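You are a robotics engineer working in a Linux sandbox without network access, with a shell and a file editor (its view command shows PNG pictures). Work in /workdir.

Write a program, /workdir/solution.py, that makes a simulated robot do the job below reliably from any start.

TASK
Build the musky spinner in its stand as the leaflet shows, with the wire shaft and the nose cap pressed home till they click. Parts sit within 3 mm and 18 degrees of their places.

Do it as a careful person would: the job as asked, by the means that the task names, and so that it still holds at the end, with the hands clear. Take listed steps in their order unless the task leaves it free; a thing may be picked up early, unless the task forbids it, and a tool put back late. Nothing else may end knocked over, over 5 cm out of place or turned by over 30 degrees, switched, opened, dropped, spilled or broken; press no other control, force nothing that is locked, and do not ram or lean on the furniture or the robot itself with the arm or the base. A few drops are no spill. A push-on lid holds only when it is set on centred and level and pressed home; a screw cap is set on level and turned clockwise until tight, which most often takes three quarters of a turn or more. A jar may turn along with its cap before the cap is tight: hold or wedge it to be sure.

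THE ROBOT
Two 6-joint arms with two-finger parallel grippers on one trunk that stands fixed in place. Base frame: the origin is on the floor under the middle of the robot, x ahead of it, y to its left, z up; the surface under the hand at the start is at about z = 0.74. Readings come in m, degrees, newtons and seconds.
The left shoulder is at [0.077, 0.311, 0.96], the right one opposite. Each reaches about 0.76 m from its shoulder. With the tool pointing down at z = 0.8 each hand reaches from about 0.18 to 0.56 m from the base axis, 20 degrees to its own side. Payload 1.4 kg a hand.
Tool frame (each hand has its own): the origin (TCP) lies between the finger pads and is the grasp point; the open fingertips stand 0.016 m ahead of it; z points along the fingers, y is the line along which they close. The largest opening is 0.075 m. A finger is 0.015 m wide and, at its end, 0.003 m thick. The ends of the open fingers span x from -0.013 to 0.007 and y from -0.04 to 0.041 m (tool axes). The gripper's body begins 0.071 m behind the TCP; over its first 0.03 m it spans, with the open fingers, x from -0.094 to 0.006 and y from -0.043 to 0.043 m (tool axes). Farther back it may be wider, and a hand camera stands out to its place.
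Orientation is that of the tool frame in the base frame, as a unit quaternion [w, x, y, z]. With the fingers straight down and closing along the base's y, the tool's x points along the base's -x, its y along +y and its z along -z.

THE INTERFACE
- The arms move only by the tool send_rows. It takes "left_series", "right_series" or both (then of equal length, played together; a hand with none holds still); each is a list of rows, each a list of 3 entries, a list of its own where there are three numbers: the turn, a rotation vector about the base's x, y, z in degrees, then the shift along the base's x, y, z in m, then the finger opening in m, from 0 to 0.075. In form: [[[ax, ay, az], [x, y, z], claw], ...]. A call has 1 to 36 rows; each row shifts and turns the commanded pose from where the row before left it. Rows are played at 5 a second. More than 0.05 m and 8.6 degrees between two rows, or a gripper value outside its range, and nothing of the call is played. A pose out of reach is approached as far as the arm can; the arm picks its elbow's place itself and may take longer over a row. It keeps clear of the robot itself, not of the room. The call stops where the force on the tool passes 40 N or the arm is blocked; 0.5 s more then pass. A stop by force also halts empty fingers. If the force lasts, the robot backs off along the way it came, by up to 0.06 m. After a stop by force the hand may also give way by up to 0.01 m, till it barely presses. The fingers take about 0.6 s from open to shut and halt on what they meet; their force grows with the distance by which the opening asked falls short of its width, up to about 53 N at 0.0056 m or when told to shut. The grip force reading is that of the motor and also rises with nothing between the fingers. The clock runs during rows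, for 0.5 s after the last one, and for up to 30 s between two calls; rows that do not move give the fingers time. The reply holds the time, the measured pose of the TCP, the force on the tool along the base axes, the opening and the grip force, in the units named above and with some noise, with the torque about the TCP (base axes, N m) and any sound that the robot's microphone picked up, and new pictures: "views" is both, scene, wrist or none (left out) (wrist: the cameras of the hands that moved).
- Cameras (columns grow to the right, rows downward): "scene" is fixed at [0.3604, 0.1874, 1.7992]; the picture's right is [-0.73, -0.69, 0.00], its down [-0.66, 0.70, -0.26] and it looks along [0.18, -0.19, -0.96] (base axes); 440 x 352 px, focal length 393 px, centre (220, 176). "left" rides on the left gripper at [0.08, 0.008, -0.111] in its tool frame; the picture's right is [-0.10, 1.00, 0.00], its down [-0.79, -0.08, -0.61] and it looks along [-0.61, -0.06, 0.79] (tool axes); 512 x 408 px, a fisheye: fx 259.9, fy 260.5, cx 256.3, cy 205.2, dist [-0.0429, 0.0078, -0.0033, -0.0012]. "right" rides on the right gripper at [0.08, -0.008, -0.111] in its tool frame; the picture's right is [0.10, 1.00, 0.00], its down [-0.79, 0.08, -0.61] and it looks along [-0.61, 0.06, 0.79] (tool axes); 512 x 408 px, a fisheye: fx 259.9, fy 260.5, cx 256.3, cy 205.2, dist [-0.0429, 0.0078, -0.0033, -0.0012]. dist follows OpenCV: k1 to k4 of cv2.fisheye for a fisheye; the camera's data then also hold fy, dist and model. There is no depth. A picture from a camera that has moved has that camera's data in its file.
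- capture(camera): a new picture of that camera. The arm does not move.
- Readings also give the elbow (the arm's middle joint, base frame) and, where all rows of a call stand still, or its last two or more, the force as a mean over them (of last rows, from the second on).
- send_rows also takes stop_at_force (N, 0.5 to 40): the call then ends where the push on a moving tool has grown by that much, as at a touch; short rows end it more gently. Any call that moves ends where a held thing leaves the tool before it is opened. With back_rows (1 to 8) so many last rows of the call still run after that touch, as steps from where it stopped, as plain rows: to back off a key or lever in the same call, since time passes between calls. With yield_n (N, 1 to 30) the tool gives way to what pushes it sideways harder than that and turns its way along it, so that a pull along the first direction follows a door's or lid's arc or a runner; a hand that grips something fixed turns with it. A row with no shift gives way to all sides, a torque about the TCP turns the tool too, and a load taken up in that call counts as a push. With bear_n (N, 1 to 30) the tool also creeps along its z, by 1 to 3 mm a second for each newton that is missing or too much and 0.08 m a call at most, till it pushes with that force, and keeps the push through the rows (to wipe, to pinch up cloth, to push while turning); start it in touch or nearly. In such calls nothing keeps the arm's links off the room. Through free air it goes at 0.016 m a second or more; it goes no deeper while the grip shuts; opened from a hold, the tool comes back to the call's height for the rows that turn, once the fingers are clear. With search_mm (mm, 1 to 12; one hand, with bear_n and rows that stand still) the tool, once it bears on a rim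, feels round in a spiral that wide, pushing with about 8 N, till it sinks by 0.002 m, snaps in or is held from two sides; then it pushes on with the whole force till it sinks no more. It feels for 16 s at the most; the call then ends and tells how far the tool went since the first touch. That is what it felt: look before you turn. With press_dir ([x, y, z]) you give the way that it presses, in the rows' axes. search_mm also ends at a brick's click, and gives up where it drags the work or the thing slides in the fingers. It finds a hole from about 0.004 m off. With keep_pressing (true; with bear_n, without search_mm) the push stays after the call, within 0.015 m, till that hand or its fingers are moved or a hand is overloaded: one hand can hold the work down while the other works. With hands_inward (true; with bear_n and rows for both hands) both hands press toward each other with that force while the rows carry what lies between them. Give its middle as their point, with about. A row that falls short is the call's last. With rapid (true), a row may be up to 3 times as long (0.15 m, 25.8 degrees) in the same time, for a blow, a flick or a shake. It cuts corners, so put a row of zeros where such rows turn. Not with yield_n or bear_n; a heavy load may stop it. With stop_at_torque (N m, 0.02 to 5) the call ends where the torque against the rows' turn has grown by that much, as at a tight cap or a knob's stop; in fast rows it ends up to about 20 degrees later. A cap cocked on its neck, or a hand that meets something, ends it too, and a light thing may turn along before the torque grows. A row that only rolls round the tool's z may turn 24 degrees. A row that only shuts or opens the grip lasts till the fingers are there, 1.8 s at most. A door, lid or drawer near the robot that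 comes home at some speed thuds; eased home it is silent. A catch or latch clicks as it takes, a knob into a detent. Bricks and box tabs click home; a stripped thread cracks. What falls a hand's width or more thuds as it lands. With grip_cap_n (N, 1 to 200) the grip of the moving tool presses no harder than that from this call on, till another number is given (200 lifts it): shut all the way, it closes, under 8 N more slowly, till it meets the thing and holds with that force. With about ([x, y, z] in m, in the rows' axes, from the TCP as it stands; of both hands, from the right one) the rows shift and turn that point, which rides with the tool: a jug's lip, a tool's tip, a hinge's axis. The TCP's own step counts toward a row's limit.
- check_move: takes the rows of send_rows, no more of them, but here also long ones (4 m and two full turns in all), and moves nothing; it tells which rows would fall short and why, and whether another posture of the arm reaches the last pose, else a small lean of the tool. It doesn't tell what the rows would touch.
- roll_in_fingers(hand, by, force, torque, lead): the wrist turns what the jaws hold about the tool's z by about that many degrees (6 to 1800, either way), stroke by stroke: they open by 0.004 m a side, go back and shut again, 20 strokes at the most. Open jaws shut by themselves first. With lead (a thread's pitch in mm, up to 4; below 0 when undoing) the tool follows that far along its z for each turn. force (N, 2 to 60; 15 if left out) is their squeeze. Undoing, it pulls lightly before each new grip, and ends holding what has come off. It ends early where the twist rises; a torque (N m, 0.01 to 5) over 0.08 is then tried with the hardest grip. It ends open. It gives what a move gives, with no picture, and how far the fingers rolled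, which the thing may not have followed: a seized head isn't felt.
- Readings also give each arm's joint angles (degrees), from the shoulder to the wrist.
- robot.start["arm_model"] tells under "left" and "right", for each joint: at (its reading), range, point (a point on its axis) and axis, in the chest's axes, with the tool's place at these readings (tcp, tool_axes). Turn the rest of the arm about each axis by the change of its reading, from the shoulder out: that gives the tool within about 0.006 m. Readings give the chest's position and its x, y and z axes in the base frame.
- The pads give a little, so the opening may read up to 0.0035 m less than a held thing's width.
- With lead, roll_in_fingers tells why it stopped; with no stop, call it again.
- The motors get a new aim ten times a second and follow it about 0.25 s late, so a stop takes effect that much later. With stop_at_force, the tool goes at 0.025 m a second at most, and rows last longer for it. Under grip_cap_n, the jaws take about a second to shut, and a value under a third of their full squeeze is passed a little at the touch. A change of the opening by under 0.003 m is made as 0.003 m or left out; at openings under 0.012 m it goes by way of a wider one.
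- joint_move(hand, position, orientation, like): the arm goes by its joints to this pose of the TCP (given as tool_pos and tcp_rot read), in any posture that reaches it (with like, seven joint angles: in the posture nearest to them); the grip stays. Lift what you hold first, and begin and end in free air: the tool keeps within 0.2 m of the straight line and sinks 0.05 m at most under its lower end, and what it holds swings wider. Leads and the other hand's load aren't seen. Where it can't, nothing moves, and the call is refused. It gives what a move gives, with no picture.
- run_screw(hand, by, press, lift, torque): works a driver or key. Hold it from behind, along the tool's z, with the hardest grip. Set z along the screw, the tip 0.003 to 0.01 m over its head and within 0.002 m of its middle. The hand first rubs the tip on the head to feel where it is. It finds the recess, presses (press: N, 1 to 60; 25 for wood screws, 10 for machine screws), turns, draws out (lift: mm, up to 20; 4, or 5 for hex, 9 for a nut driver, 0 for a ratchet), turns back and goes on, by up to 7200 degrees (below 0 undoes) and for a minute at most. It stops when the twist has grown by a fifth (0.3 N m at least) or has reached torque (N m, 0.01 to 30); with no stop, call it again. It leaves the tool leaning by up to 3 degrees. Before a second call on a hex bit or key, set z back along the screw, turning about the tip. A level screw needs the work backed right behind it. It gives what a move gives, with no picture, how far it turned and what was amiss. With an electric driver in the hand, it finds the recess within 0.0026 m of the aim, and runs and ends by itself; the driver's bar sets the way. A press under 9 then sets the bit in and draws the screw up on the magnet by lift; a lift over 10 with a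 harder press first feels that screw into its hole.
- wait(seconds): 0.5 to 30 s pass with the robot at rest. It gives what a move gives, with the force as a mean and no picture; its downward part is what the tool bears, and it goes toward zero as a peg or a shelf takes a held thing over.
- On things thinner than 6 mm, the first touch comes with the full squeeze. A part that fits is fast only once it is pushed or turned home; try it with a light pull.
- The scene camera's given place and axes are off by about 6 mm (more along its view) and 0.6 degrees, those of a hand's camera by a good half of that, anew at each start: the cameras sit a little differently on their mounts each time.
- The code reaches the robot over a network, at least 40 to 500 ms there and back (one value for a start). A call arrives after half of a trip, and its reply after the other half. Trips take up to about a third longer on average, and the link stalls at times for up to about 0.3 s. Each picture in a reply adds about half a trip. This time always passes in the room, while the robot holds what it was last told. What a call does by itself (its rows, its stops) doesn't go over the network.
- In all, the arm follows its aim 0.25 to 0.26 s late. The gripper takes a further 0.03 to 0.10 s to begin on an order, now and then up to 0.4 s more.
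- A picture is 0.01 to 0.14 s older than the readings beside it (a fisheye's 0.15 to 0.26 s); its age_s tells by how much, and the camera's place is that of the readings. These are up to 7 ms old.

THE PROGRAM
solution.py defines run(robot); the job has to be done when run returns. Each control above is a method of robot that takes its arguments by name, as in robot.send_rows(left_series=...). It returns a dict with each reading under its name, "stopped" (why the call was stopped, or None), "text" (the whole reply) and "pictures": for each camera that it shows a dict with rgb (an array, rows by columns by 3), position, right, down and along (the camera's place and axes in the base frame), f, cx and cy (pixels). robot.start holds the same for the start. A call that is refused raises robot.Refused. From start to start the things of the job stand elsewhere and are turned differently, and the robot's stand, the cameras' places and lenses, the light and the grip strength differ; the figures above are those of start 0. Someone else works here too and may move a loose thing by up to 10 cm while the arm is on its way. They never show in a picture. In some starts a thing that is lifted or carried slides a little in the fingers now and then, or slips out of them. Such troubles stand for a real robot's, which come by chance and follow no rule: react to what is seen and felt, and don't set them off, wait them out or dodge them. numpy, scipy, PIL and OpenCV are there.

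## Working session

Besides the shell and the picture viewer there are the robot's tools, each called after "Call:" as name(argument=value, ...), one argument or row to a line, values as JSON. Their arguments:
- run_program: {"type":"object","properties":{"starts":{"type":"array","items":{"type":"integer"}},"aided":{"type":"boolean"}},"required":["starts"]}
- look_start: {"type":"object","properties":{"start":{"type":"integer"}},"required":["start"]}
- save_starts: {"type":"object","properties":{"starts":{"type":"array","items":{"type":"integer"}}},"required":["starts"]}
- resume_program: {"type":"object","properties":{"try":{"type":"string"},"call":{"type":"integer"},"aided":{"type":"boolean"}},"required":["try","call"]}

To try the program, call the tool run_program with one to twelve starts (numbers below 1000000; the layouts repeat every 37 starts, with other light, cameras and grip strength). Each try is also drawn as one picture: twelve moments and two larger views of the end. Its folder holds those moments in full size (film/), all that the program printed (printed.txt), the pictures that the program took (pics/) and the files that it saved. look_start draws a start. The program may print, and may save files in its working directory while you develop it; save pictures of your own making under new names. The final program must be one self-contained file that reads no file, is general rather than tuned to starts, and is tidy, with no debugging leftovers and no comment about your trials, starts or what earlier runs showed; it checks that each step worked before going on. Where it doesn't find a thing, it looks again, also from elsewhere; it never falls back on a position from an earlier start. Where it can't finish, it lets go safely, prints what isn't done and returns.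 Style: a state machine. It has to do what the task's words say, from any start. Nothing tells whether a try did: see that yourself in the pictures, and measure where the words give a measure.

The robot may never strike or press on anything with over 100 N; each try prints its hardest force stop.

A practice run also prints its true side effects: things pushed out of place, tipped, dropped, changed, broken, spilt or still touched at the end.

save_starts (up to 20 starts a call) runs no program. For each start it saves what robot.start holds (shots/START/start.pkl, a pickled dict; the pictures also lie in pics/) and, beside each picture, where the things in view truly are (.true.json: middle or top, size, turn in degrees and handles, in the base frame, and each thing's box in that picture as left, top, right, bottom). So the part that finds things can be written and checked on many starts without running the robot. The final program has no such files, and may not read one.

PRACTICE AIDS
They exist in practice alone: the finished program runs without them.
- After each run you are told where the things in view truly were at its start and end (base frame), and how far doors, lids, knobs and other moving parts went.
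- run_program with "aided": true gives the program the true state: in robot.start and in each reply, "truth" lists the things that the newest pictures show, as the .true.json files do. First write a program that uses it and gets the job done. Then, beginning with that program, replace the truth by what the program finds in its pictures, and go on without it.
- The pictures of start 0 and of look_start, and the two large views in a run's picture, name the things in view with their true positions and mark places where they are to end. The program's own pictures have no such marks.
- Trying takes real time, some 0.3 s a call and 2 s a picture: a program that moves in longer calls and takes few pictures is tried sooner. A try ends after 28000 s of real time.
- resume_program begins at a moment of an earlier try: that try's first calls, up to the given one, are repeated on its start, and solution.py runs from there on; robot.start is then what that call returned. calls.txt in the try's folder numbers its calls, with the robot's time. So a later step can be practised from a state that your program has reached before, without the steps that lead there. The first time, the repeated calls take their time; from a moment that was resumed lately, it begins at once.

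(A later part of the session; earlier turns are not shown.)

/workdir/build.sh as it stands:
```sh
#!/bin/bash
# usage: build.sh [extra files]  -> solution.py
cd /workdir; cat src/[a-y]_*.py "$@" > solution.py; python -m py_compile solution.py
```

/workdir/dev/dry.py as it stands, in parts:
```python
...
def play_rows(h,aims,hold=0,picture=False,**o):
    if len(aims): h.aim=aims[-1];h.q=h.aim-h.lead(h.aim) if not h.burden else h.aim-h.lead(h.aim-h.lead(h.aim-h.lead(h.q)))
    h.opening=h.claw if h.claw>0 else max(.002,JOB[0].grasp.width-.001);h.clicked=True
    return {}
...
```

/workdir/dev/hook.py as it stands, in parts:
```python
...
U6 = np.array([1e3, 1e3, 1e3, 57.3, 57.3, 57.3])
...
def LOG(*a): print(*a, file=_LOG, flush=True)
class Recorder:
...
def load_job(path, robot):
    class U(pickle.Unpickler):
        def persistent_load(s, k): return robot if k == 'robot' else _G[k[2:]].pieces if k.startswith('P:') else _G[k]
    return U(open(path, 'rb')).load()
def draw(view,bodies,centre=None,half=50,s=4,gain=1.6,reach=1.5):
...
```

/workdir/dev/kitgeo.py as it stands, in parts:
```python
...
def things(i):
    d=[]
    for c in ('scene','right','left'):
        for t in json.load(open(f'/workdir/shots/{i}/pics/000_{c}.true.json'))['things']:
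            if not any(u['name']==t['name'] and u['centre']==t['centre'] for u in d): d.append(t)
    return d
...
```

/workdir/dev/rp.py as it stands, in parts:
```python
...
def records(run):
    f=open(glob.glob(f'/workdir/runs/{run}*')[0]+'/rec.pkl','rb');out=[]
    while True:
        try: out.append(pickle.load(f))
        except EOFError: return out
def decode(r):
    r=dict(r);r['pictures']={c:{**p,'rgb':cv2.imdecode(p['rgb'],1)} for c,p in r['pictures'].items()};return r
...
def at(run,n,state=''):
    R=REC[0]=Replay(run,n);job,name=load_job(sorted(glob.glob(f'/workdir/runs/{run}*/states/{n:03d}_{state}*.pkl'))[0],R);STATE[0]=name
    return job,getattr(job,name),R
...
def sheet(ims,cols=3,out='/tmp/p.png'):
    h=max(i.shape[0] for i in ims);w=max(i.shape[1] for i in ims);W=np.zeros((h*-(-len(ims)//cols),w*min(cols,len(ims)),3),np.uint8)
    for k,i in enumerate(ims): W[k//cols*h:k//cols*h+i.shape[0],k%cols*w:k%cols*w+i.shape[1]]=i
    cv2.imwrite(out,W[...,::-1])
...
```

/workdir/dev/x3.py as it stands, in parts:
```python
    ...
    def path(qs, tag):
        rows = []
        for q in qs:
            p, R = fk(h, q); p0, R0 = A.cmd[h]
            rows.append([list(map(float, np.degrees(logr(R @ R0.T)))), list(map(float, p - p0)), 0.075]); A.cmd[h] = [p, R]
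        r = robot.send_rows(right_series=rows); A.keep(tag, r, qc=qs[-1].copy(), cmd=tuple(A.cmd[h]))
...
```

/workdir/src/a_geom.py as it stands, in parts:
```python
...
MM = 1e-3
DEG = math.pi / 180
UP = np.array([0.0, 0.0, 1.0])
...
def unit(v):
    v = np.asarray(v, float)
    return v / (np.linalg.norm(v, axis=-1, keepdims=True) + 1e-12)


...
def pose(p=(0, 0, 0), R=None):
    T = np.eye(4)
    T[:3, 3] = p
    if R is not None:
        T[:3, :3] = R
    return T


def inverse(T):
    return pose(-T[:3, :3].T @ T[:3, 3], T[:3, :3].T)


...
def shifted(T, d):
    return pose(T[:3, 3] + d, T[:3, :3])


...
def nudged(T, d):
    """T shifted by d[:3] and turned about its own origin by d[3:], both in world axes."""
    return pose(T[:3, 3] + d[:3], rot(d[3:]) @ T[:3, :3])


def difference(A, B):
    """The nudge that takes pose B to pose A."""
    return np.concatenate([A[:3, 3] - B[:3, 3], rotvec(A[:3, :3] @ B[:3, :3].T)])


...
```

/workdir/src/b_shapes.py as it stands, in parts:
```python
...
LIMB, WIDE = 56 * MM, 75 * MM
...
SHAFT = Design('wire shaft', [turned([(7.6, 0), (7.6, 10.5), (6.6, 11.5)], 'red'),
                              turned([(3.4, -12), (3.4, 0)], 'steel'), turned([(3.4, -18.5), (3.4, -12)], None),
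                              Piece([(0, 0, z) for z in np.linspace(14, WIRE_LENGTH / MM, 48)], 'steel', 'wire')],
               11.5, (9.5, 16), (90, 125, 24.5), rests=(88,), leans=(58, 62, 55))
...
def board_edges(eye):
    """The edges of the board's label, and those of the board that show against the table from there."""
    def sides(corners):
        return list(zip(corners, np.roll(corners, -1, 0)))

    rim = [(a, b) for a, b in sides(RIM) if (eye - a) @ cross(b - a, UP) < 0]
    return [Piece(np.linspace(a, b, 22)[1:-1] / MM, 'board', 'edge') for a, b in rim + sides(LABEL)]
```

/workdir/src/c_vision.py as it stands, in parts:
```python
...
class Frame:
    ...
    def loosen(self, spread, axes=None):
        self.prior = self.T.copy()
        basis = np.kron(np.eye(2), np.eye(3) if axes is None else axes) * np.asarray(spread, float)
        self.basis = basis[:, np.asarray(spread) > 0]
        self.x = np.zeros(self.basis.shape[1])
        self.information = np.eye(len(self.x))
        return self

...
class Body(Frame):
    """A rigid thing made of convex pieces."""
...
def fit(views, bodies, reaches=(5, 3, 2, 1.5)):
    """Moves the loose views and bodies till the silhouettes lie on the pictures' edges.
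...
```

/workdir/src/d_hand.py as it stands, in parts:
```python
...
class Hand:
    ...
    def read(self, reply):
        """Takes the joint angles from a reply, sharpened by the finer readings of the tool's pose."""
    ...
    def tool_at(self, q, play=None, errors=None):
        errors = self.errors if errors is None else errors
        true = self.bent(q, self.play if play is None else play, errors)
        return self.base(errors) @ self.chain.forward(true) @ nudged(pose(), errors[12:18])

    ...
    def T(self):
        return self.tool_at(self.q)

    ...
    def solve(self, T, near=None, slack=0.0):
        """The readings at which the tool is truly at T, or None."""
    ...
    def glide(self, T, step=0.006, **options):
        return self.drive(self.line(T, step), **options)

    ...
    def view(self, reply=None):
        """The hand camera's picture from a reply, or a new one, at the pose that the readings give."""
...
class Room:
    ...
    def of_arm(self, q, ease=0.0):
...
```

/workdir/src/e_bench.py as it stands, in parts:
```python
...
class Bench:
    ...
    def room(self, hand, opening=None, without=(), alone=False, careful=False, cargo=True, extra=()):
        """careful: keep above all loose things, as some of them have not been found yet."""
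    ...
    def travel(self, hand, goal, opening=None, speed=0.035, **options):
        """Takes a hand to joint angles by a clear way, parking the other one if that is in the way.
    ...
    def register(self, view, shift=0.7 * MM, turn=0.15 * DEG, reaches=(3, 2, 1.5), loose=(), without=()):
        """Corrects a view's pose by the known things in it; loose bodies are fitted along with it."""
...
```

View /tmp/p.png

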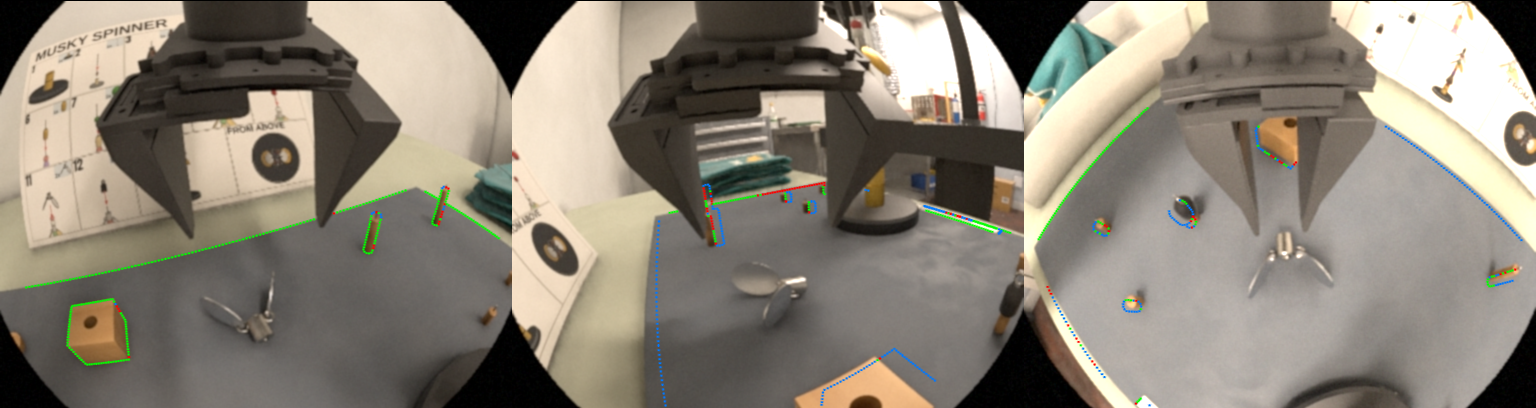

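```bash
cd /workdir/dev && cat > q6.py <<'E'
from rp import *
# commanded pose vs reading at picture calls with a stretched arm
for run in sorted(glob.glob('/workdir/runs/029_start*')):
    run=os.path.basename(run);L=records(run)
    f=sorted(glob.glob(f'/workdir/runs/{run}/states/*_choose.pkl'))[0];job,state,R=at(run,int(os.path.basename(f)[:3]),'choose');b=job.bench
    b.things={}
    prev={}
    for i,(name,kw,r) in enumerate(L[1:],1):
        if name=='send_rows':
            h=b.hands['right_series' in kw];h.read(r);h.drift=pose()
            if r['pictures'] and h.q[2]<56*DEG and i>32:
                r=decode(r);rows=kw[h.name+'_series'];hold=sum(1 for x in rows if not np.any(x[1]) and not np.any(x[0]))
                best=None
                for dx in (0,-4,-8,4):
                    h.drift=pose([dx*MM,0,0]);v=b.register(h.view(r),4*MM,.5*DEG,(8,5,3,2));h.drift=pose()
                    if best is None or v.matched>best.matched+5: best=v
                v=best;nx=L[i+1][2];q2=np.radians(np.delete(nx[h.name+'_joint angles'],2))
                print(run[9:],i,h.name[0],len(rows),hold,np.degrees(h.q).round(),int(v.matched),(difference(v.T,h.T@h.mount)*U6)[:3],'next',np.degrees(q2-h.q) if h.name+'_series' not in L[i+1][1] else '')
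E
python q6.py
```

```text
10 39 r 21 12 [ 50.  58.  47.  50.  78. -27.] 53 [-0.61 -1.21  0.09] next 
10 301 r 16 3 [ 21.  62.  50.  64.  90. -18.] 121 [-0.11  0.06  0.03] next 
10 311 r 20 12 [ 21.  62.  49.  65.  88. -19.] 93 [-0.05 -0.61 -0.69] next 
10 321 r 35 12 [ 35.  67.  48.  72. 104. -52.] 72 [-0.16 -0.02 -0.73] next 
10 330 r 19 12 [ 34.  68.  45.  75. 104. -53.] 68 [-0.52 -0.17 -1.48] next [ 0.    0.01 -0.01 -0.03 -0.03  0.02]
10 416 r 31 6 [36. 58. 54. 56. 93. 29.] 139 [ 0.95 -1.7   1.05] next 
10 428 l 11 3 [45. 60. 53. 53. 99.  2.] 114 [ 0.22  0.16 -0.21] next 
10 457 l 9 9 [  6.  71.  39.  82.  96. -26.] 118 [1.13 0.37 0.28] next 
10 468 l 20 12 [  5.  68.  43.  80.  95. -28.] 114 [ 0.94  0.37 -0.18] next [-0.01 -0.06  0.02  0.    0.01 -0.01]
11 277 r 32 15 [22. 61. 46. 50. 90. -1.] 107 [ 0.47 -0.15  0.35] next 
11 279 l 30 3 [ 35.  59.  52.  32.  76. -14.] 86 [1.38 0.39 0.45] next 
11 307 l 5 5 [ 38.  55.  37.  68.  74. -34.] 46 [-6.71  1.25 -1.32] next 
11 376 l 11 11 [ 37.  48.  46.  81.  80. -62.] 40 [-7.33 -1.09 -2.9 ] next 
11 385 l 26 3 [ 20.  41.  52.  81.  65. -75.] 28 [-3.25  1.41 -0.21] next [ 0.07 -0.01  0.01  0.03  0.    0.02]
11 395 l 8 8 [ 36.  50.  43.  81.  81. -46.] 39 [-5.68 -0.15 -3.64] next 
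12 34 l 32 12 [ 32.  57.  50.  57.  74. -43.] 101 [0.16 0.24 0.32] next 
12 37 r 30 12 [ 35.  60.  48.  39.  70. -28.] 107 [ 0.54 -0.54  0.01] next 
12 102 l 1 1 [ -3.  68.  36.  83. 127. 102.] 19 [ 0.85  0.53 -0.06] next 
12 283 r 33 15 [17. 61. 42. 54. 90. -1.] 89 [0.91 0.28 0.34] next [ 0.03  0.09 -0.   -0.   -0.01  0.01]
12 284 l 36 12 [ 28.  58.  35.  56.  67. -32.] 64 [-0.88 -0.48 -0.38] next [-0.06  0.11 -0.1  -0.   -0.    0.01]
12 292 r 19 12 [ 19.  63.  48.  42.  84. -28.] 135 [0.72 0.07 0.2 ] next [ 0.07 -0.07  0.01  0.   -0.   -0.01]
12 302 l 30 3 [42. 62. 51. 29. 90.  3.] 80 [ 0.16  0.02 -0.47] next 
12 304 r 33 3 [ 38.  64.  55.  63. 109. -85.] 104 [ 0.67 -0.12 -0.47] next 
12 313 r 12 3 [ 37.  66.  50.  67. 110. -86.] 99 [ 0.62 -0.19 -0.98] next [ 0.02 -0.   -0.11  0.01  0.04 -0.  ]
12 396 l 33 3 [ 33.  53.  56.  51.  78. -28.] 124 [0.06 0.3  0.21] next 
13 35 r 32 12 [ 48.  61.  39.  57.  80. -30.] 74 [-0.   -0.39  0.35] next 
13 265 l 16 4 [ 47.  63.  53.  18. 120.   2.] 107 [-0.15  0.38  0.36] next 
13 275 l 20 12 [ 45.  67.  42.  23. 118.  -1.] 79 [-1.16  2.9  -0.47] next 
13 288 l 1 1 [13. 60. 53. 61. 89. 47.] 107 [-1.97  0.8   0.72] next 
13 299 l 11 3 [13. 61. 50. 63. 91. 48.] 102 [-2.68  1.38 -0.3 ] next 
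13 308 l 15 12 [  8.  68.  46.  73. 106. -50.] 90 [-3.85  0.66 -0.89] next 
13 317 l 11 3 [  7.  64.  52.  69. 107. -50.] 78 [-2.17  0.2  -2.12] next [ 0.01 -0.01 -0.01  0.    0.   -0.02]
13 412 l 32 12 [  9.  69.  36.  73.  53. -97.] 99 [-11.12   1.35  -1.29] next 
13 432 l 13 12 [ 4. 67. 46. 73. 80. 50.] 96 [-4.05  0.22  0.19] next 
13 439 l 4 3 [ 3. 63. 54. 67. 79. 49.] 91 [-1.4   0.17  0.42] next 
14 95 l 33 12 [  1.  66.  40.  54. 123.  62.] 33 [-3.04 -2.06 -0.86] next 
14 283 r 1 1 [ 27.  68.  35.  70. 126.  82.] 58 [-0.2   0.8  -0.31] next 
14 440 r 34 15 [37. 66. 39. 50. 88.  2.] 117 [0.17 0.08 0.38] next 
14 451 r 20 12 [ 39.  64.  48.  43. 102.  27.] 187 [ 0.44 -0.34  0.5 ] next 
14 460 r 23 6 [ 39.  60.  53.  29.  78. -12.] 131 [ 0.7  -0.11  0.13] next 
14 495 l 32 13 [ 24.  70.  39.  79.  95. -40.] 116 [-0.56  0.95 -0.8 ] next 
14 504 l 20 12 [ 23.  68.  41.  78.  95. -39.] 114 [-0.5   0.48 -0.93] next [-0.03  0.   -0.07  0.04  0.03 -0.03]
15 35 r 29 12 [ 34.  61.  42.  52.  78. -26.] 136 [-1.29 -0.83  0.36] next 
15 39 r 30 12 [ 37.  64.  34.  45.  69. -26.] 99 [-1.83 -1.63 -0.69] next 
15 293 r 1 1 [ 13.  69.  34.  79.  52. -98.] 116 [-4.26  0.6  -0.22] next 
15 322 r 3 3 [ 40.  66.  49.  67. 107. -70.] 114 [-0.57  0.12 -0.43] next 
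15 331 r 20 12 [ 39.  67.  45.  70. 108. -71.] 104 [-0.81 -0.63 -1.15] next [ 0.03 -0.06 -0.06  0.02 -0.    0.02]
15 418 r 34 15 [35. 68. 35. 50. 90.  3.] 159 [-1.41 -2.52  0.45] next 
15 439 l 23 3 [ 10.  58.  55.  73.  54. -95.] 76 [0.06 0.77 0.09] next 
15 460 l 34 13 [ 22.  70.  39.  81.  97. -28.] 105 [ 1.19  0.15 -0.88] next 
15 471 l 20 12 [ 21.  67.  44.  79.  96. -30.] 93 [ 1.29  0.03 -1.22] next [ 0.01 -0.08  0.   -0.01 -0.    0.  ]
17 34 l 20 3 [ 26.  56.  51.  65. 128.  77.] 94 [ 0.14  0.54 -0.36] next 
17 269 r 33 15 [61. 64. 41. 50. 91. -1.] 53 [-0.06 -0.3   0.26] next 
9 266 r 24 3 [30. 59. 51. 49. 93.  1.] 146 [ 0.51 -1.    0.56] next 
9 269 l 1 1 [ 36.  63.  38.  55.  76. -33.] 99 [-2.07  0.95 -0.1 ] next 
9 412 l 6 6 [25. 64. 45. 45. 88. -3.] 77 [-0.8   0.1   0.32] next 
9 414 r 30 15 [ 32.  64.  41.  44.  72. -28.] 101 [ 1.98 -1.79 -0.85] next [ 0.05  0.   -0.1  -0.01  0.02  0.03]
```

```bash
cd /workdir/dev && cat > q7.py <<'E'
from rp import *
for run,n,st,k in (('029_start13',412,'fetch',0),('029_start13',432,'recover',0),('029_start15',293,'recover',1)):
    job,state,R=at(run,n,st);b=job.bench;h=b.hands[k];L=records(run)
    print(run,n,'q',np.degrees(h.q),'aim-q',np.degrees(h.aim-h.q),'load',np.degrees(h.load));print(' err',np.degrees(h.errors[:6]),h.errors[6:9]*1e3,np.degrees(h.errors[9:12]),np.degrees(h.errors[18:]))
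    r=decode(L[n][2]);h.drift=pose();best=None
    for dx in (0,-4,-8,-12):
        h.drift=pose([dx*MM,0,0]);v=b.register(h.view(r),4*MM,.5*DEG,(8,5,3,2));h.drift=pose()
        if best is None or v.matched>best.matched+5: best=v
    print(' res',best.matched,difference(best.T,h.T@h.mount)*U6)
    for m in (n-1,n):
        rows=L[m][1].get(h.name+'_series')
        if rows: print(' ',m,'t',L[m][2]['time']-L[m-1][2]['time'],len(rows),'steps mm',np.array([np.linalg.norm(x[1]) for x in rows][-18:])*1e3, L[m][2][h.name+'_wrist_force'],[l for l in L[m][2]['text'].split('\n') if not l.startswith(('left_','right_','chest','time'))][:3])
E
python q7.py
```

```text
029_start13 412 q [  8.98  68.51  35.91  73.21  53.01 -97.32] aim-q [-0.21 -0.32  0.27  3.3  -0.45 -0.66] load [-0.11 -0.5   0.38  2.86 -0.35 -0.56]
 err [ 0.91  0.14  0.04  5.35 -0.69 -2.25] [46.41 15.75 -4.31] [ 0.5  -0.64 -0.  ] [ 0.05  0.05  0.29 -0.13 -0.04 -0.03]
 res 101.0 [-11.07   1.36  -1.26  -0.18  -0.4    0.19]Traceback (most recent call last):
  File "/workdir/dev/q7.py", line 12, in <module>
    if rows: print(' ',m,'t',L[m][2]['time']-L[m-1][2]['time'],len(rows),'steps mm',np.array([np.linalg.norm(x[1]) for x in rows][-18:])*1e3, L[m][2][h.name+'_wrist_force'],[l for l in L[m][2]['text'].split('\n') if not l.startswith(('left_','right_','chest','time'))][:3])
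                                             ~~~~~~~~~^^^^^^^^
KeyError: 'time'
```

```bash
cd /workdir/dev && sed -i "s/L\[m\]\[2\]\['time'\]-L\[m-1\]\[2\]\['time'\]/L[m][2]['time']/" q7.py && python q7.py
```

```text
029_start13 412 q [  8.98  68.51  35.91  73.21  53.01 -97.32] aim-q [-0.21 -0.32  0.27  3.3  -0.45 -0.66] load [-0.11 -0.5   0.38  2.86 -0.35 -0.56]
 err [ 0.91  0.14  0.04  5.35 -0.69 -2.25] [46.41 15.75 -4.31] [ 0.5  -0.64 -0.  ] [ 0.05  0.05  0.29 -0.13 -0.04 -0.03]
 res 101.0 [-11.07   1.36  -1.26  -0.18  -0.4    0.19]
  411 t 960.7 31 steps mm [ 9.9   9.08  8.52  8.1  19.15 20.13 23.69 27.77 31.16 33.06 32.83 30.7  27.39 24.13 22.21  0.    0.    0.  ] [-1.6, 0.9, 0.0] ["left joints allow a turn about the tool's z of: [120.0, -110.0]"]
  412 t 968.0 32 steps mm [0.9  1.04 1.17 1.44 1.54 1.74 0.   0.   0.   0.   0.   0.   0.   0.   0.   0.   0.   0.  ] [3.3, -0.2, -0.5] ["left joints allow a turn about the tool's z of: [20.0, -10.0]"]
029_start13 432 q [ 3.51 67.09 45.89 72.99 80.22 49.58] aim-q [-0.09 -0.34  0.82 -0.33  0.3   0.19] load [ 0.01 -0.52  0.86 -0.39  0.2   0.09]
 err [ 0.91  0.14  0.04  5.35 -0.69 -2.25] [46.41 15.75 -4.31] [ 0.5  -0.64 -0.  ] [ 0.05  0.05  0.29 -0.13 -0.04 -0.03]
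 res 109.94239282608032 [-4.14  0.15  0.17  0.1   0.03 -0.13]
  431 t 1043.2 36 steps mm [1.99 2.03 2.09 2.4  2.6  2.81 3.14 3.36 3.54 3.67 3.88 3.85 3.85 3.97 3.83 3.96 3.82 3.9 ] [-3.4, -0.3, 0.0] ["left joints allow a turn about the tool's z of: [170.0, -70.0]"]
  432 t 1046.4 13 steps mm [3.97 0.   0.   0.   0.   0.   0.   0.   0.   0.   0.   0.   0.  ] [-0.3, -0.4, 0.3] ["left joints allow a turn about the tool's z of: [170.0, -60.0]"]
029_start15 293 q [ 12.98  68.6   34.19  78.78  51.98 -97.9 ] aim-q [-0.06  0.13  0.11  1.2  -0.   -0.08] load [ 0.04 -0.05  0.19  0.96  0.04 -0.01]
 err [ 1.3   0.56  0.16  3.15 -0.05 -2.2 ] [23.65 18.28 -1.71] [-0.07 -0.98  0.  ] [ 0.04  0.05  0.25 -0.14 -0.04 -0.03]
 res 145.43301677703857 [-4.05  0.5  -0.39 -0.   -0.35  0.16]
  292 t 720.0 36 steps mm [5.42 4.84 4.28 3.81 3.39 3.1  2.87 0.   0.   0.   0.   0.   0.   0.   0.   0.   0.   0.  ] [-2.9, -0.5, -0.1] ["right joints allow a turn about the tool's z of: [10.0, -20.0]"]
  293 t 720.9 1 steps mm [0.] [-2.9, -0.1, 0.0] ["right joints allow a turn about the tool's z of: [10.0, -20.0]"]
```

```bash
cd /workdir/dev && cat > q8.py <<'E'
from rp import *
ims=[]
for run,n,st,k in (('029_start13',412,'fetch',0),('029_start13',432,'recover',0)):
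    job,state,R=at(run,n,st);b=job.bench;h=b.hands[k];L=records(run)
    r=decode(L[n][2]);h.drift=pose();best=None
    for dx in (0,-4,-8,-12):
      for ry in (-2,0,2):
        v=h.view(r);v.T=nudged(v.T,np.array([dx*MM,0,0,0,ry*DEG,0]));v.loosen([6*MM]*3+[2*DEG]*3)
        B=[b.pegs,Body(board_edges(v.p),pose())]+[Body(x.pieces,x.T) for x in b.things.values()]
        v.own[0].T=v.T@inverse(h.mount)
        fit([v],B,(8,5,3,2,1.5));m=sum(x.seen[0] for x in B)
        if best is None or m[1]>best[0][1]: best=(m,v,B)
    m,v,B=best;v.own[0].T=v.T@inverse(h.mount);v.own[0].weight=1
    d=difference(v.T,h.T@h.mount);print(m,d*U6)
    J=np.array([difference(h.tool_at(h.q+1e-4*e)@h.mount,h.T@h.mount)/1e-4 for e in np.eye(6)]).T
    print(np.degrees(np.linalg.solve(J,d)))
    ims.append(draw(v,B,None,(256,204),1.4,gain=1))
    print(L[n][2]['text'])
sheet(ims,2)
E
python q8.py | grep -v '^right_'
```

```text
[531.   406.01] [-11.17   1.43  -1.17  -0.23  -0.5    0.15]
[ 0.04 -7.37 14.86 -8.14 -0.15  0.23]
time: 968.0
left_tool_pos: [0.5764, 0.1524, 0.8211]
left_tcp_rot: [0.235, 0.763, 0.563, -0.214]
left_wrist_force: [3.3, -0.2, -0.5]
left_mean force: [2.22, -0.66, -0.49]
left_torque: [-0.01, -0.18, 0.02]
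left_opening: 0.075
left_finger_force: 0.1
left_joint angles: [9.0, 68.5, 0.0, 35.9, 73.2, 53.0, -97.3]
left_elbow: [0.322, 0.259, 1.057]
left joints allow a turn about the tool's z of: [20.0, -10.0]
chest position: [0.0, -0.0001, 0.96]
chest axes: [[1.0, 0.0, 0.0], [0.0, 1.0, 0.0], [0.0, 0.0, 1.0]]
[334.   277.13] [-4.06  0.16  0.08  0.12  0.04 -0.12]
[ 0.05 -1.51  2.96 -1.38  0.13 -0.05]
time: 1046.4
left_tool_pos: [0.515, 0.2107, 0.7943]
left_tcp_rot: [-0.084, -0.393, 0.914, -0.053]
left_wrist_force: [-0.3, -0.4, 0.3]
left_mean force: [-0.23, -0.01, 0.03]
left_torque: [-0.01, 0.01, 0.0]
left_opening: 0.025
left_finger_force: 0.1
left_joint angles: [3.5, 67.1, 0.0, 45.9, 73.0, 80.2, 49.6]
left_elbow: [0.3229, 0.2841, 1.063]
left joints allow a turn about the tool's z of: [170.0, -60.0]
chest position: [0.0, -0.0001, 0.96]
chest axes: [[1.0, 0.0, 0.0], [0.0, 1.0, 0.0], [0.0, 0.0, 1.0]]
```

View /tmp/p.png

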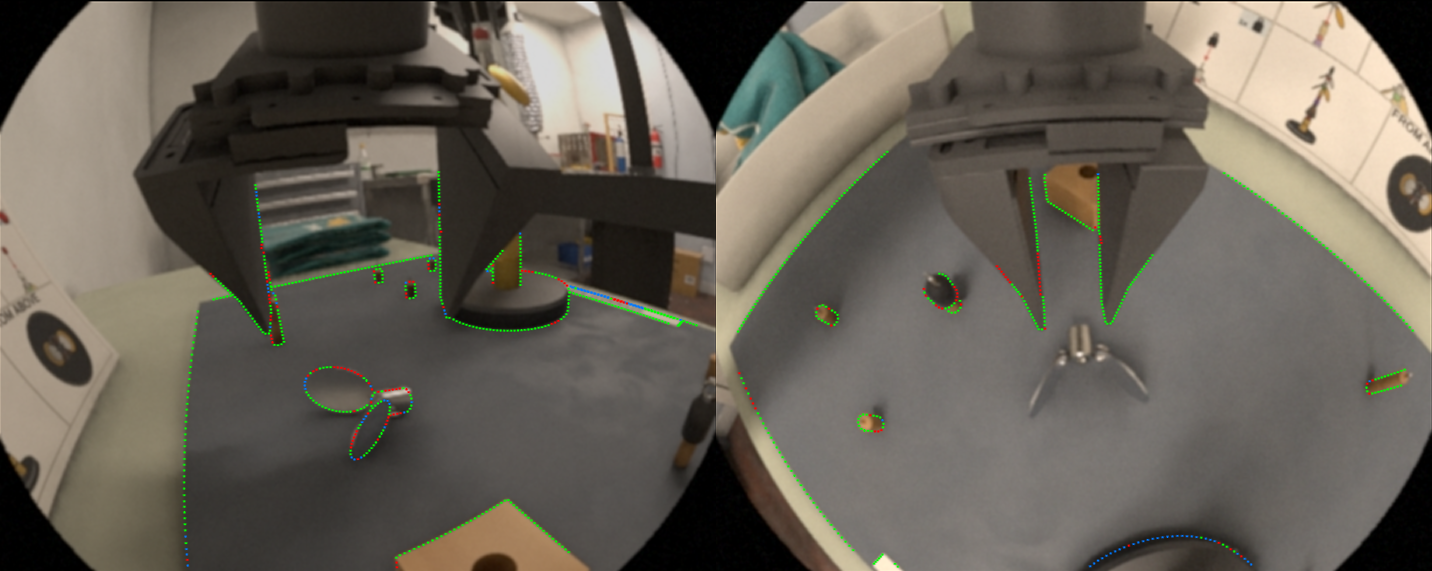

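```bash
cd /workdir && ls runs/029_start13/states | head -5 && cat > dev/x8.py <<'E'

def run(robot):
    R = REC[0] = Recorder(robot); R.n = 31
    job, name = load_job(sorted(glob.glob('/workdir/runs/029_start13/states/031_arrange*.pkl'))[0], R)
    b = job.bench; h = b.hands[0]
    del b.things[SHAFT]
    def show(tag, reply=None):
        v0 = h.view(reply); best = None
        for dx in (0, -4, -8, -12):
            v = copy.copy(v0); v.T = shifted(v.T, [dx * MM, 0, 0]); v.loosen([6 * MM] * 3 + [1 * DEG] * 3); v.own[0].T = v.T @ inverse(h.mount)
            B = [b.pegs, Body(board_edges(v.p), pose())] + [Body(x.pieces, x.T) for x in b.things.values()]
            fit([v], B, (8, 5, 3, 2, 1.5)); m = sum(x.seen[0] for x in B)
            if best is None or m[1] > best[0][1]: best = (m, v)
        LOG(tag, np.degrees(h.q), 'lag', np.degrees(h.aim - h.q), '%.2f' % (best[0][1] / best[0][0]), (difference(best[1].T, h.T @ h.mount) * U6)[:3])
    b.things[SHAFT] = Body(SHAFT.pieces, pose(SHAFT.seat))
    for q in ([30, 58, 36, 73, 53, -97], [28, 56, 46, 73, 80, 50], [30, 56, 30, 50, 90, 0]):
        q = np.radians(q)
        if b.room(h, WIDE).of_arm(q) < .01: LOG('blocked', q); continue
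        show('travel', b.travel(h, q, WIDE, picture=True)); show('capture')
        h.read(R.wait(seconds=0.5)); show('waited')
        show('hold3', h.play_rows([], hold=3, picture=True)); show('capture')
        show('hold12', h.play_rows([], hold=12, picture=True))
        for k in range(2): show('glide', h.glide(shifted(h.T, 4 * MM * UP), 0.002, picture=True)); show('capture')
E
./build.sh dev/hook.py dev/x8.py
```

```text
000_survey.pkl
031_arrange.pkl
031_find.pkl
035_fetch.pkl
046_set_down.pkl
```

Call:
resume_program(
  try="029_start13",
  call=31,
)

```text
start 13: the program ran to its end; ended at 119 s after 0 calls; force stops 0; side effects: none; picture: runs/030_start13/film.png
truly, at the start (base frame, m): wire stand middle [0.438, 0.102, 0.78], turned -2.0 degrees; silicone skirt middle [0.367, 0.344, 0.773], turned -76.0 degrees; bullet weight middle [0.397, 0.259, 0.774], turned -89.0 degrees; glass bead middle [0.392, -0.001, 0.769], turned -89.0 degrees; brass body middle [0.416, 0.33, 0.776], turned -89.0 degrees; glass bead middle [0.394, -0.071, 0.769], turned -89.0 degrees; large twin spoon middle [0.612, -0.083, 0.775], turned 105.0 degrees; glass bead middle [0.462, 0.0, 0.769], turned -89.0 degrees; glass bead middle [0.464, -0.07, 0.769], turned -89.0 degrees; small twin spoon middle [0.568, 0.154, 0.76], turned -85.0 degrees; wire shaft middle [0.577, 0.258, 0.865], turned -89.0 degrees; nose cap middle [0.477, 0.271, 0.776], turned -89.0 degrees; teal t-shirt middle [0.476, 0.564, 0.779], its own corners (two of the hem, then the upper outer ends) [[0.471, 0.483, 0.746], [0.453, 0.559, 0.745], [0.574, 0.581, 0.745], [0.403, 0.503, 0.747]], the middle of its top edge [0.529, 0.656, 0.746], 17% lying open; shallow basket middle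 [0.486, 0.555, 0.78], turned 0.0 degrees; folded teal t-shirt middle [0.482, -0.302, 0.792], turned -90.0 degrees; spinner kit board middle [0.49, 0.131, 0.77], turned -89.0 degrees
truly, at the end (base frame, m): wire stand middle [0.438, 0.102, 0.78], turned -2.0 degrees; silicone skirt middle [0.367, 0.344, 0.773], turned -76.0 degrees; bullet weight middle [0.397, 0.259, 0.774], turned -89.0 degrees; glass bead middle [0.392, -0.001, 0.769], turned -89.0 degrees; brass body middle [0.416, 0.33, 0.776], turned -89.0 degrees; glass bead middle [0.394, -0.071, 0.769], turned -89.0 degrees; large twin spoon middle [0.612, -0.083, 0.775], turned 105.0 degrees; glass bead middle [0.462, 0.0, 0.769], turned -89.0 degrees; glass bead middle [0.464, -0.07, 0.769], turned -89.0 degrees; small twin spoon middle [0.568, 0.154, 0.76], turned -85.0 degrees; wire shaft middle [0.577, 0.258, 0.865], turned -89.0 degrees; nose cap middle [0.477, 0.271, 0.776], turned -89.0 degrees; spinner kit board middle [0.49, 0.131, 0.77], turned -89.0 degrees; teal t-shirt middle [0.476, 0.564, 0.779], its own corners (two of the hem, then the upper outer ends) [[0.471, 0.483, 0.746], [0.453, 0.559, 0.745], [0.574, 0.581, 0.745], [0.403, 0.503, 0.747]], the middle of its top edge [0.529, 0.656, 0.746], 17% lying open; shallow basket middle [0.486, 0.555, 0.78], turned 0.0 degrees; folded teal t-shirt middle [0.482, -0.302, 0.792], turned -90.0 degrees
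```

```bash
cd /workdir && cat runs/030_start13/log.txt | cut -c1-200; cd dev; cat > q9.py <<'E'
from rp import *
job,state,R=at('029_start13',31,'arrange');b=job.bench;h=b.hands[0];room=b.room(h,WIDE)
for q in ([36,73,53,-97],[46,73,80,50],[30,50,90,0]):
    for j1,j2 in itertools.product((5,15,25),(40,48,55)):
        Q=np.radians([j1,j2]+q);print(q,j1,j2,'%.0f'%(room.of_arm(Q)*1e3),h.tool_at(Q)[:3,3]*1e3) if room.of_arm(Q)>.015 else 0
E
python q9.py
```

```text
blocked [ 0.52  1.01  0.63  1.27  0.93 -1.69]
blocked [0.49 0.98 0.8  1.27 1.4  0.87]
blocked [0.52 0.98 0.52 0.87 1.57 0.  ]
[36, 73, 53, -97] 5 40 50 [104.73  52.83 317.29]
[36, 73, 53, -97] 5 48 48 [115.54  52.39 246.48]
[36, 73, 53, -97] 5 55 16 [116.86  52.88 183.89]
[36, 73, 53, -97] 15 40 44 [ 75.82 -33.8  316.21]
[36, 73, 53, -97] 15 48 28 [ 86.29 -35.95 245.38]
[36, 73, 53, -97] 15 55 23 [ 87.59 -35.58 182.78]
[46, 73, 80, 50] 5 40 50 [ 49.95  64.59 252.55]
[46, 73, 80, 50] 5 48 22 [ 52.33  64.96 190.2 ]
[30, 50, 90, 0] 5 40 50 [162.29 114.11 371.06]
[30, 50, 90, 0] 5 48 41 [179.92 113.03 292.53]
[30, 50, 90, 0] 5 55 28 [186.28 113.06 222.48]
[30, 50, 90, 0] 15 40 50 [143.21  16.46 369.99]
[30, 50, 90, 0] 15 48 50 [160.29  12.49 291.42]
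[30, 50, 90, 0] 15 55 35 [166.45  11.56 221.36]
[30, 50, 90, 0] 25 40 47 [107.47 -76.4  368.77]
[30, 50, 90, 0] 25 48 26 [123.49 -83.11 290.17]
```

```bash
cd /workdir && sed -i 's/\[30, 58, 36, 73, 53, -97\], \[28, 56, 46, 73, 80, 50\], \[30, 56, 30, 50, 90, 0\]/[15, 54, 36, 73, 53, -97], [5, 48, 46, 73, 80, 50], [15, 55, 30, 50, 90, 0], [15, 52, 24, 60, 90, 0]/' dev/x8.py && ./build.sh dev/hook.py dev/x8.py
```

```text
(no output)
```

Call:
resume_program(
  try="029_start13",
  call=31,
)

```text
start 13: the program crashed; ended at 213 s after 37 calls; force stops 1, the hardest at 40 N; side effects: none; picture: runs/031_start13/film.png
truly, at the start (base frame, m): wire stand middle [0.438, 0.102, 0.78], turned -2.0 degrees; silicone skirt middle [0.367, 0.344, 0.773], turned -76.0 degrees; bullet weight middle [0.397, 0.259, 0.774], turned -89.0 degrees; glass bead middle [0.392, -0.001, 0.769], turned -89.0 degrees; brass body middle [0.416, 0.33, 0.776], turned -89.0 degrees; glass bead middle [0.394, -0.071, 0.769], turned -89.0 degrees; large twin spoon middle [0.612, -0.083, 0.775], turned 105.0 degrees; glass bead middle [0.462, 0.0, 0.769], turned -89.0 degrees; glass bead middle [0.464, -0.07, 0.769], turned -89.0 degrees; small twin spoon middle [0.568, 0.154, 0.76], turned -85.0 degrees; wire shaft middle [0.577, 0.258, 0.865], turned -89.0 degrees; nose cap middle [0.477, 0.271, 0.776], turned -89.0 degrees; teal t-shirt middle [0.476, 0.564, 0.779], its own corners (two of the hem, then the upper outer ends) [[0.471, 0.483, 0.746], [0.453, 0.559, 0.745], [0.574, 0.581, 0.745], [0.403, 0.503, 0.747]], the middle of its top edge [0.529, 0.656, 0.746], 17% lying open; shallow basket middle [0.486, 0.555, 0.78], turned 0.0 degrees; folded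 teal t-shirt middle [0.482, -0.302, 0.792], turned -90.0 degrees; spinner kit board middle [0.49, 0.131, 0.77], turned -89.0 degrees
truly, at the end (base frame, m): wire stand middle [0.438, 0.102, 0.78], turned -2.0 degrees; silicone skirt middle [0.367, 0.344, 0.773], turned -76.0 degrees; bullet weight middle [0.397, 0.259, 0.774], turned -89.0 degrees; glass bead middle [0.392, -0.001, 0.769], turned -89.0 degrees; brass body middle [0.416, 0.33, 0.776], turned -89.0 degrees; glass bead middle [0.394, -0.071, 0.769], turned -89.0 degrees; large twin spoon middle [0.612, -0.083, 0.775], turned 105.0 degrees; glass bead middle [0.462, 0.0, 0.769], turned -89.0 degrees; glass bead middle [0.464, -0.07, 0.769], turned -89.0 degrees; small twin spoon middle [0.568, 0.154, 0.76], turned -85.0 degrees; wire shaft middle [0.577, 0.258, 0.865], turned -89.0 degrees; nose cap middle [0.477, 0.271, 0.776], turned -89.0 degrees; spinner kit board middle [0.49, 0.131, 0.77], turned -89.0 degrees; spinner leaflet middle [0.834, 0.185, 0.873], turned -89.0 degrees; folded teal t-shirt middle [0.482, -0.302, 0.792], turned -90.0 degrees; folded teal t-shirt middle [0.487, -0.307, 0.771], turned -89.0 degrees
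Traceback (most recent call last):
  File "solution.py", line 2317, in run
    show('travel', b.travel(h, q, WIDE, picture=True)); show('capture')
                   ~~~~~~~~^^^^^^^^^^^^^^^^^^^^^^^^^^
  File "solution.py", line 1199, in travel
    return hand.follow(pause + way, speed, opening=opening, **options)
           ~~~~~~~~~~~^^^^^^^^^^^^^^^^^^^^^^^^^^^^^^^^^^^^^^^^^^^^^^^^
  File "solution.py", line 880, in follow
    return self.drive(path, **options)
           ~~~~~~~~~~^^^^^^^^^^^^^^^^^
  File "solution.py", line 855, in drive
    reply = self.play_rows(aims, **options)
  File "solution.py", line 2225, in g
    try: return f(self, *a, **k)
                ~^^^^^^^^^^^^^^^
  File "solution.py", line 844, in play_rows
    raise Trouble(reply['stopped']) if reply['stopped'] else NoWay(f'the {self.name} arm falls short')
<run_path>.Trouble: stopped in row 2 (left hand): the force on the tool passed its limit at 40 N (the readings are from after the stop); the commanded pose is now the measured one
```

```bash
cd /workdir && cat runs/031_start13/log.txt | cut -c1-200
```

```text
travel [ 14.9   53.47  36.28  72.6   53.48 -96.69] lag [ 0.15  0.61 -0.58  0.66 -0.41 -0.5 ] 0.80 [-9.81  1.74 -3.29]
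capture [ 14.9   53.47  36.28  72.6   53.48 -96.69] lag [ 0.15  0.61 -0.58  0.66 -0.41 -0.5 ] 0.81 [-10.04   1.89  -3.42]
waited [ 14.91  53.46  36.28  72.6   53.47 -96.68] lag [ 0.15  0.62 -0.58  0.67 -0.4  -0.51] 0.80 [-9.83  2.16 -3.83]
hold3 [ 14.92  53.5   36.2   72.61  53.48 -96.68] lag [ 0.14  0.58 -0.51  0.65 -0.41 -0.51] 0.81 [-10.4    2.35  -3.81]
capture [ 14.92  53.5   36.2   72.61  53.48 -96.68] lag [ 0.14  0.58 -0.51  0.65 -0.41 -0.51] 0.82 [-9.81  2.26 -3.87]
hold12 [ 14.93  53.5   36.2   72.61  53.47 -96.67] lag [ 0.12  0.58 -0.5   0.66 -0.4  -0.52] 0.79 [-10.25   2.14  -3.73]
glide [ 14.99  54.29  34.02  73.42  53.48 -96.88] lag [ 0.08  0.34 -0.4   1.26 -0.36 -0.27] 0.80 [-11.13   1.52  -4.12]
capture [ 14.99  54.29  34.02  73.42  53.48 -96.88] lag [ 0.08  0.34 -0.4   1.26 -0.36 -0.27] 0.81 [-11.52   1.78  -4.  ]
glide [ 14.97  54.97  31.17  72.07  53.42 -97.14] lag [ 0.12  0.46  0.09  3.91 -0.31 -0.11] 0.80 [-12.22   1.49  -4.69]
capture [ 14.97  54.97  31.17  72.07  53.42 -97.14] lag [ 0.12  0.46  0.09  3.91 -0.31 -0.11] 0.82 [-12.33   1.38  -4.55]
travel [ 5.06 48.49 47.21 75.23 79.72 49.89] lag [ 0.05 -0.04 -1.37  0.35  0.07 -0.01] 0.84 [-2.08  1.28 -1.43]
capture [ 5.06 48.49 47.21 75.23 79.72 49.89] lag [ 0.05 -0.04 -1.37  0.35  0.07 -0.01] 0.84 [-2.07  1.32 -1.28]
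waited [ 5.06 48.5  47.12 75.23 79.71 49.9 ] lag [ 0.06 -0.05 -1.29  0.36  0.08 -0.02] 0.81 [-2.24  1.13 -1.45]
hold3 [ 5.09 48.46 47.09 75.21 79.72 49.9 ] lag [ 0.03 -0.01 -1.25  0.37  0.07 -0.02] 0.82 [-2.14  1.27 -1.53]
capture [ 5.09 48.46 47.09 75.21 79.72 49.9 ] lag [ 0.03 -0.01 -1.25  0.37  0.07 -0.02] 0.84 [-2.18  1.23 -1.5 ]
hold12 [ 5.07 48.46 46.99 75.22 79.68 49.92] lag [ 0.05 -0.01 -1.15  0.37  0.11 -0.04] 0.82 [-2.12  1.04 -1.57]
glide [ 5.07 48.29 44.6  76.63 79.71 49.98] lag [ 0.05  0.42 -0.21  0.28  0.01 -0.09] 0.86 [-2.93  1.22 -1.11]
capture [ 5.07 48.29 44.6  76.63 79.71 49.98] lag [ 0.05  0.42 -0.21  0.28  0.01 -0.09] 0.86 [-2.93  1.2  -1.16]
glide [ 5.02 48.58 42.2  77.31 79.69 49.95] lag [ 0.1   0.26  0.21  0.93  0.05 -0.04] 0.84 [-3.46  1.4  -1.75]
capture [ 5.02 48.58 42.2  77.31 79.69 49.95] lag [ 0.1   0.26  0.21  0.93  0.05 -0.04] 0.84 [-3.29  1.45 -1.74]
travel [15.   55.18 30.1  51.01 89.99  0.01] lag [ 0.08  0.07 -0.01 -0.6   0.05 -0.12] 0.89 [-11.14   4.02  -3.2 ]
capture [15.   55.18 30.1  51.01 89.99  0.01] lag [ 0.08  0.07 -0.01 -0.6   0.05 -0.12] 0.90 [-10.98   4.09  -2.87]
waited [15.01 55.18 30.09 51.   89.99  0.01] lag [ 0.07  0.07  0.   -0.59  0.05 -0.12] 0.90 [-11.1    4.07  -2.78]
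hold3 [15.02 55.17 30.08 51.   89.99  0.01] lag [ 0.06  0.08  0.01 -0.58  0.05 -0.12] 0.90 [-11.63   4.25  -3.4 ]
capture [15.02 55.17 30.08 51.   89.99  0.01] lag [ 0.06  0.08  0.01 -0.58  0.05 -0.12] 0.89 [-10.68   3.86  -3.33]
hold12 [15.02 55.2  30.   51.   89.99  0.01] lag [ 0.06  0.05  0.09 -0.59  0.05 -0.12] 0.89 [-11.63   4.66  -3.82]
glide [15.06 55.34 30.7  51.78 90.13  0.03] lag [ 0.03  1.03 -4.02  0.97 -0.09 -0.13] 0.92 [-13.1    3.98  -6.81]
capture [15.06 55.34 30.7  51.78 90.13  0.03] lag [ 0.03  1.03 -4.02  0.97 -0.09 -0.13] 0.93 [-13.     4.17  -7.14]
glide [15.09 56.4  30.19 52.99 90.16  0.  ] lag [ 0.1   0.24 -0.14  0.14  0.06 -0.01] 0.92 [-13.39   4.1   -7.7 ]
capture [15.09 56.4  30.19 52.99 90.16  0.  ] lag [ 0.1   0.24 -0.14  0.14  0.06 -0.01] 0.92 [-13.26   4.24  -7.72]
   [67] TEXT stopped in row 2 (left hand): the force on the tool passed its limit at 40 N (the readings are from after the stop); the commanded pose is now the measured one
```

```bash
cd /workdir/dev && cat > q10.py <<'E'
from rp import *
L=records('031_start13')
print([j['range'] for j in L[0][2]['arm_model']['left']['joints']] if 'joints' in L[0][2]['arm_model']['left'] else L[0][2]['arm_model']['left'])
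for name,kw,r in L[-9:]:
    if name=='send_rows': print(r['n'],len(kw['left_series']),np.array([x[1] for x in kw['left_series'][:3]]).ravel()*1e3,r['left_joint angles'],r['left_wrist_force'],r['left_tool_pos'])
E
python q10.py
```

```text
{'at': [-38.58, 3.89, 0.0, 103.08, 72.88, 90.75, -38.66], 'range': [[-148.0, 173.0], [-88.0, 118.0], [0.0, 0.0], [2.0, 175.0], [-88.0, 88.0], [2.0, 178.0], [-118.0, 118.0]], 'point': [[0.06, 0.3, -0.0409], [0.0757, 0.3125, 0.0], [0.0757, 0.3125, 0.0], [0.0897, 0.3236, 0.2634], [0.2865, 0.4807, 0.2493], [0.3176, 0.5054, 0.1754], [0.2865, 0.4812, 0.14]], 'axis': [[0.0, 0.0, -1.0], [-0.6236, 0.7817, 0.0], [0.0, 0.0, 0.0], [-0.6236, 0.7817, 0.0], [-0.6236, 0.7817, 0.0], [0.7817, 0.6236, 0.0027], [0.0061, -0.012, 0.9999]], 'slides': [False, False, False, False, False, False, False], 'tcp': [0.2417, 0.4829, 0.0093], 'tool_axes': [[-1.0, 0.0013, 0.0061], [0.0014, 0.9999, 0.012], [-0.0061, 0.012, -0.9999]]}
60 3 [0. 0. 0. 0. 0. 0. 0. 0. 0.] [15.0, 55.2, 0.0, 30.1, 51.0, 90.0, 0.0] [-1.9, 0.9, -0.9] [0.6495, 0.1418, 0.9868]
62 12 [0. 0. 0. 0. 0. 0. 0. 0. 0.] [15.0, 55.2, 0.0, 30.0, 51.0, 90.0, 0.0] [-2.4, 0.8, -1.3] [0.6496, 0.1417, 0.987]
63 15 [-0.6 -0.   2.5  0.   0.   1.3 -0.1  0.   1.3] [15.1, 55.3, 0.0, 30.7, 51.8, 90.1, 0.0] [-16.6, 5.0, -8.9] [0.6456, 0.1428, 0.9792]
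65 15 [-1.8  0.5 -4.  -0.1  0.   1.3 -0.1  0.1  1.3] [15.1, 56.4, 0.0, 30.2, 53.0, 90.2, 0.0] [-10.1, 2.3, -5.0] [0.6427, 0.1434, 0.9691]
67 15 [-4.   1.3 25.4 -6.5  2.1 27.1 -5.9  1.8 19.7] [15.0, 56.8, 0.0, 31.2, 56.4, 90.1, 0.0] [-4.2, 1.2, -2.4] [0.6276, 0.1484, 0.9526]
```

```bash
cd /workdir/dev && cat > q11.py <<'E'
from rp import *
def collect(run,k,known=None,upto=10**6):
    f=sorted(glob.glob(f'/workdir/runs/{run}/states/*_arrange.pkl'))[0];job,state,R=at(run,int(os.path.basename(f)[:3]),'arrange');b=job.bench
    return b
def wide(b,h,r):
    v0=h.view(r);best=None
    for dx in (0,-4,-8,-12,4):
        v=copy.copy(v0);v.T=shifted(v.T,dx*MM*unit((v.p-h.shoulder)*[1,1,0]));v.loosen([6*MM]*3+[1*DEG]*3);v.own[0].T=v.T@inverse(h.mount)
        B=[b.pegs,Body(board_edges(v.p),pose())]
        fit([v],B,(8,5,3,2,1.5));m=sum(x.seen[0] for x in B)
        if best is None or m[1]>best[0][1]+4: best=(m,v)
        if m[1]>.7*m[0]: break
    m,v=best;v.cov=v.basis@np.linalg.inv(v.information)@v.basis.T
    return dict(q=v.q,play=v.play,T=v.T,cov=v.cov,m=m,n=r['n'],h=h.name)
out={}
for run in sys.argv[1:]:
    b=collect(run,0);D=[]
    for rr in [run]+(['031_start13'] if run.endswith('13') else []):
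      for name,kw,r in records(rr)[1:]:
        if name=='send_rows' and not r['stopped']:
            h=b.hands['right_series' in kw];h.read(r);h.drift=pose()
            if r['pictures']:
                d=wide(b,h,decode(r))
                if d['m'][1]>60 and d['m'][1]>.5*d['m'][0]: D.append(d)
    pickle.dump((D,[(h.errors,h.origin,h.mount) for h in b.hands]),open(f'/tmp/views_{run}.pkl','wb'));print(run,len(D))
E
(python q11.py 029_start13 029_start10 029_start12 > /tmp/a.txt 2>&1 &) ; python q11.py 029_start15 029_start14 029_start9; sleep 15; cat /tmp/a.txt
```

```text
029_start15 115
029_start14 125
029_start9 103
029_start13 127
029_start10 106
029_start12 110
```

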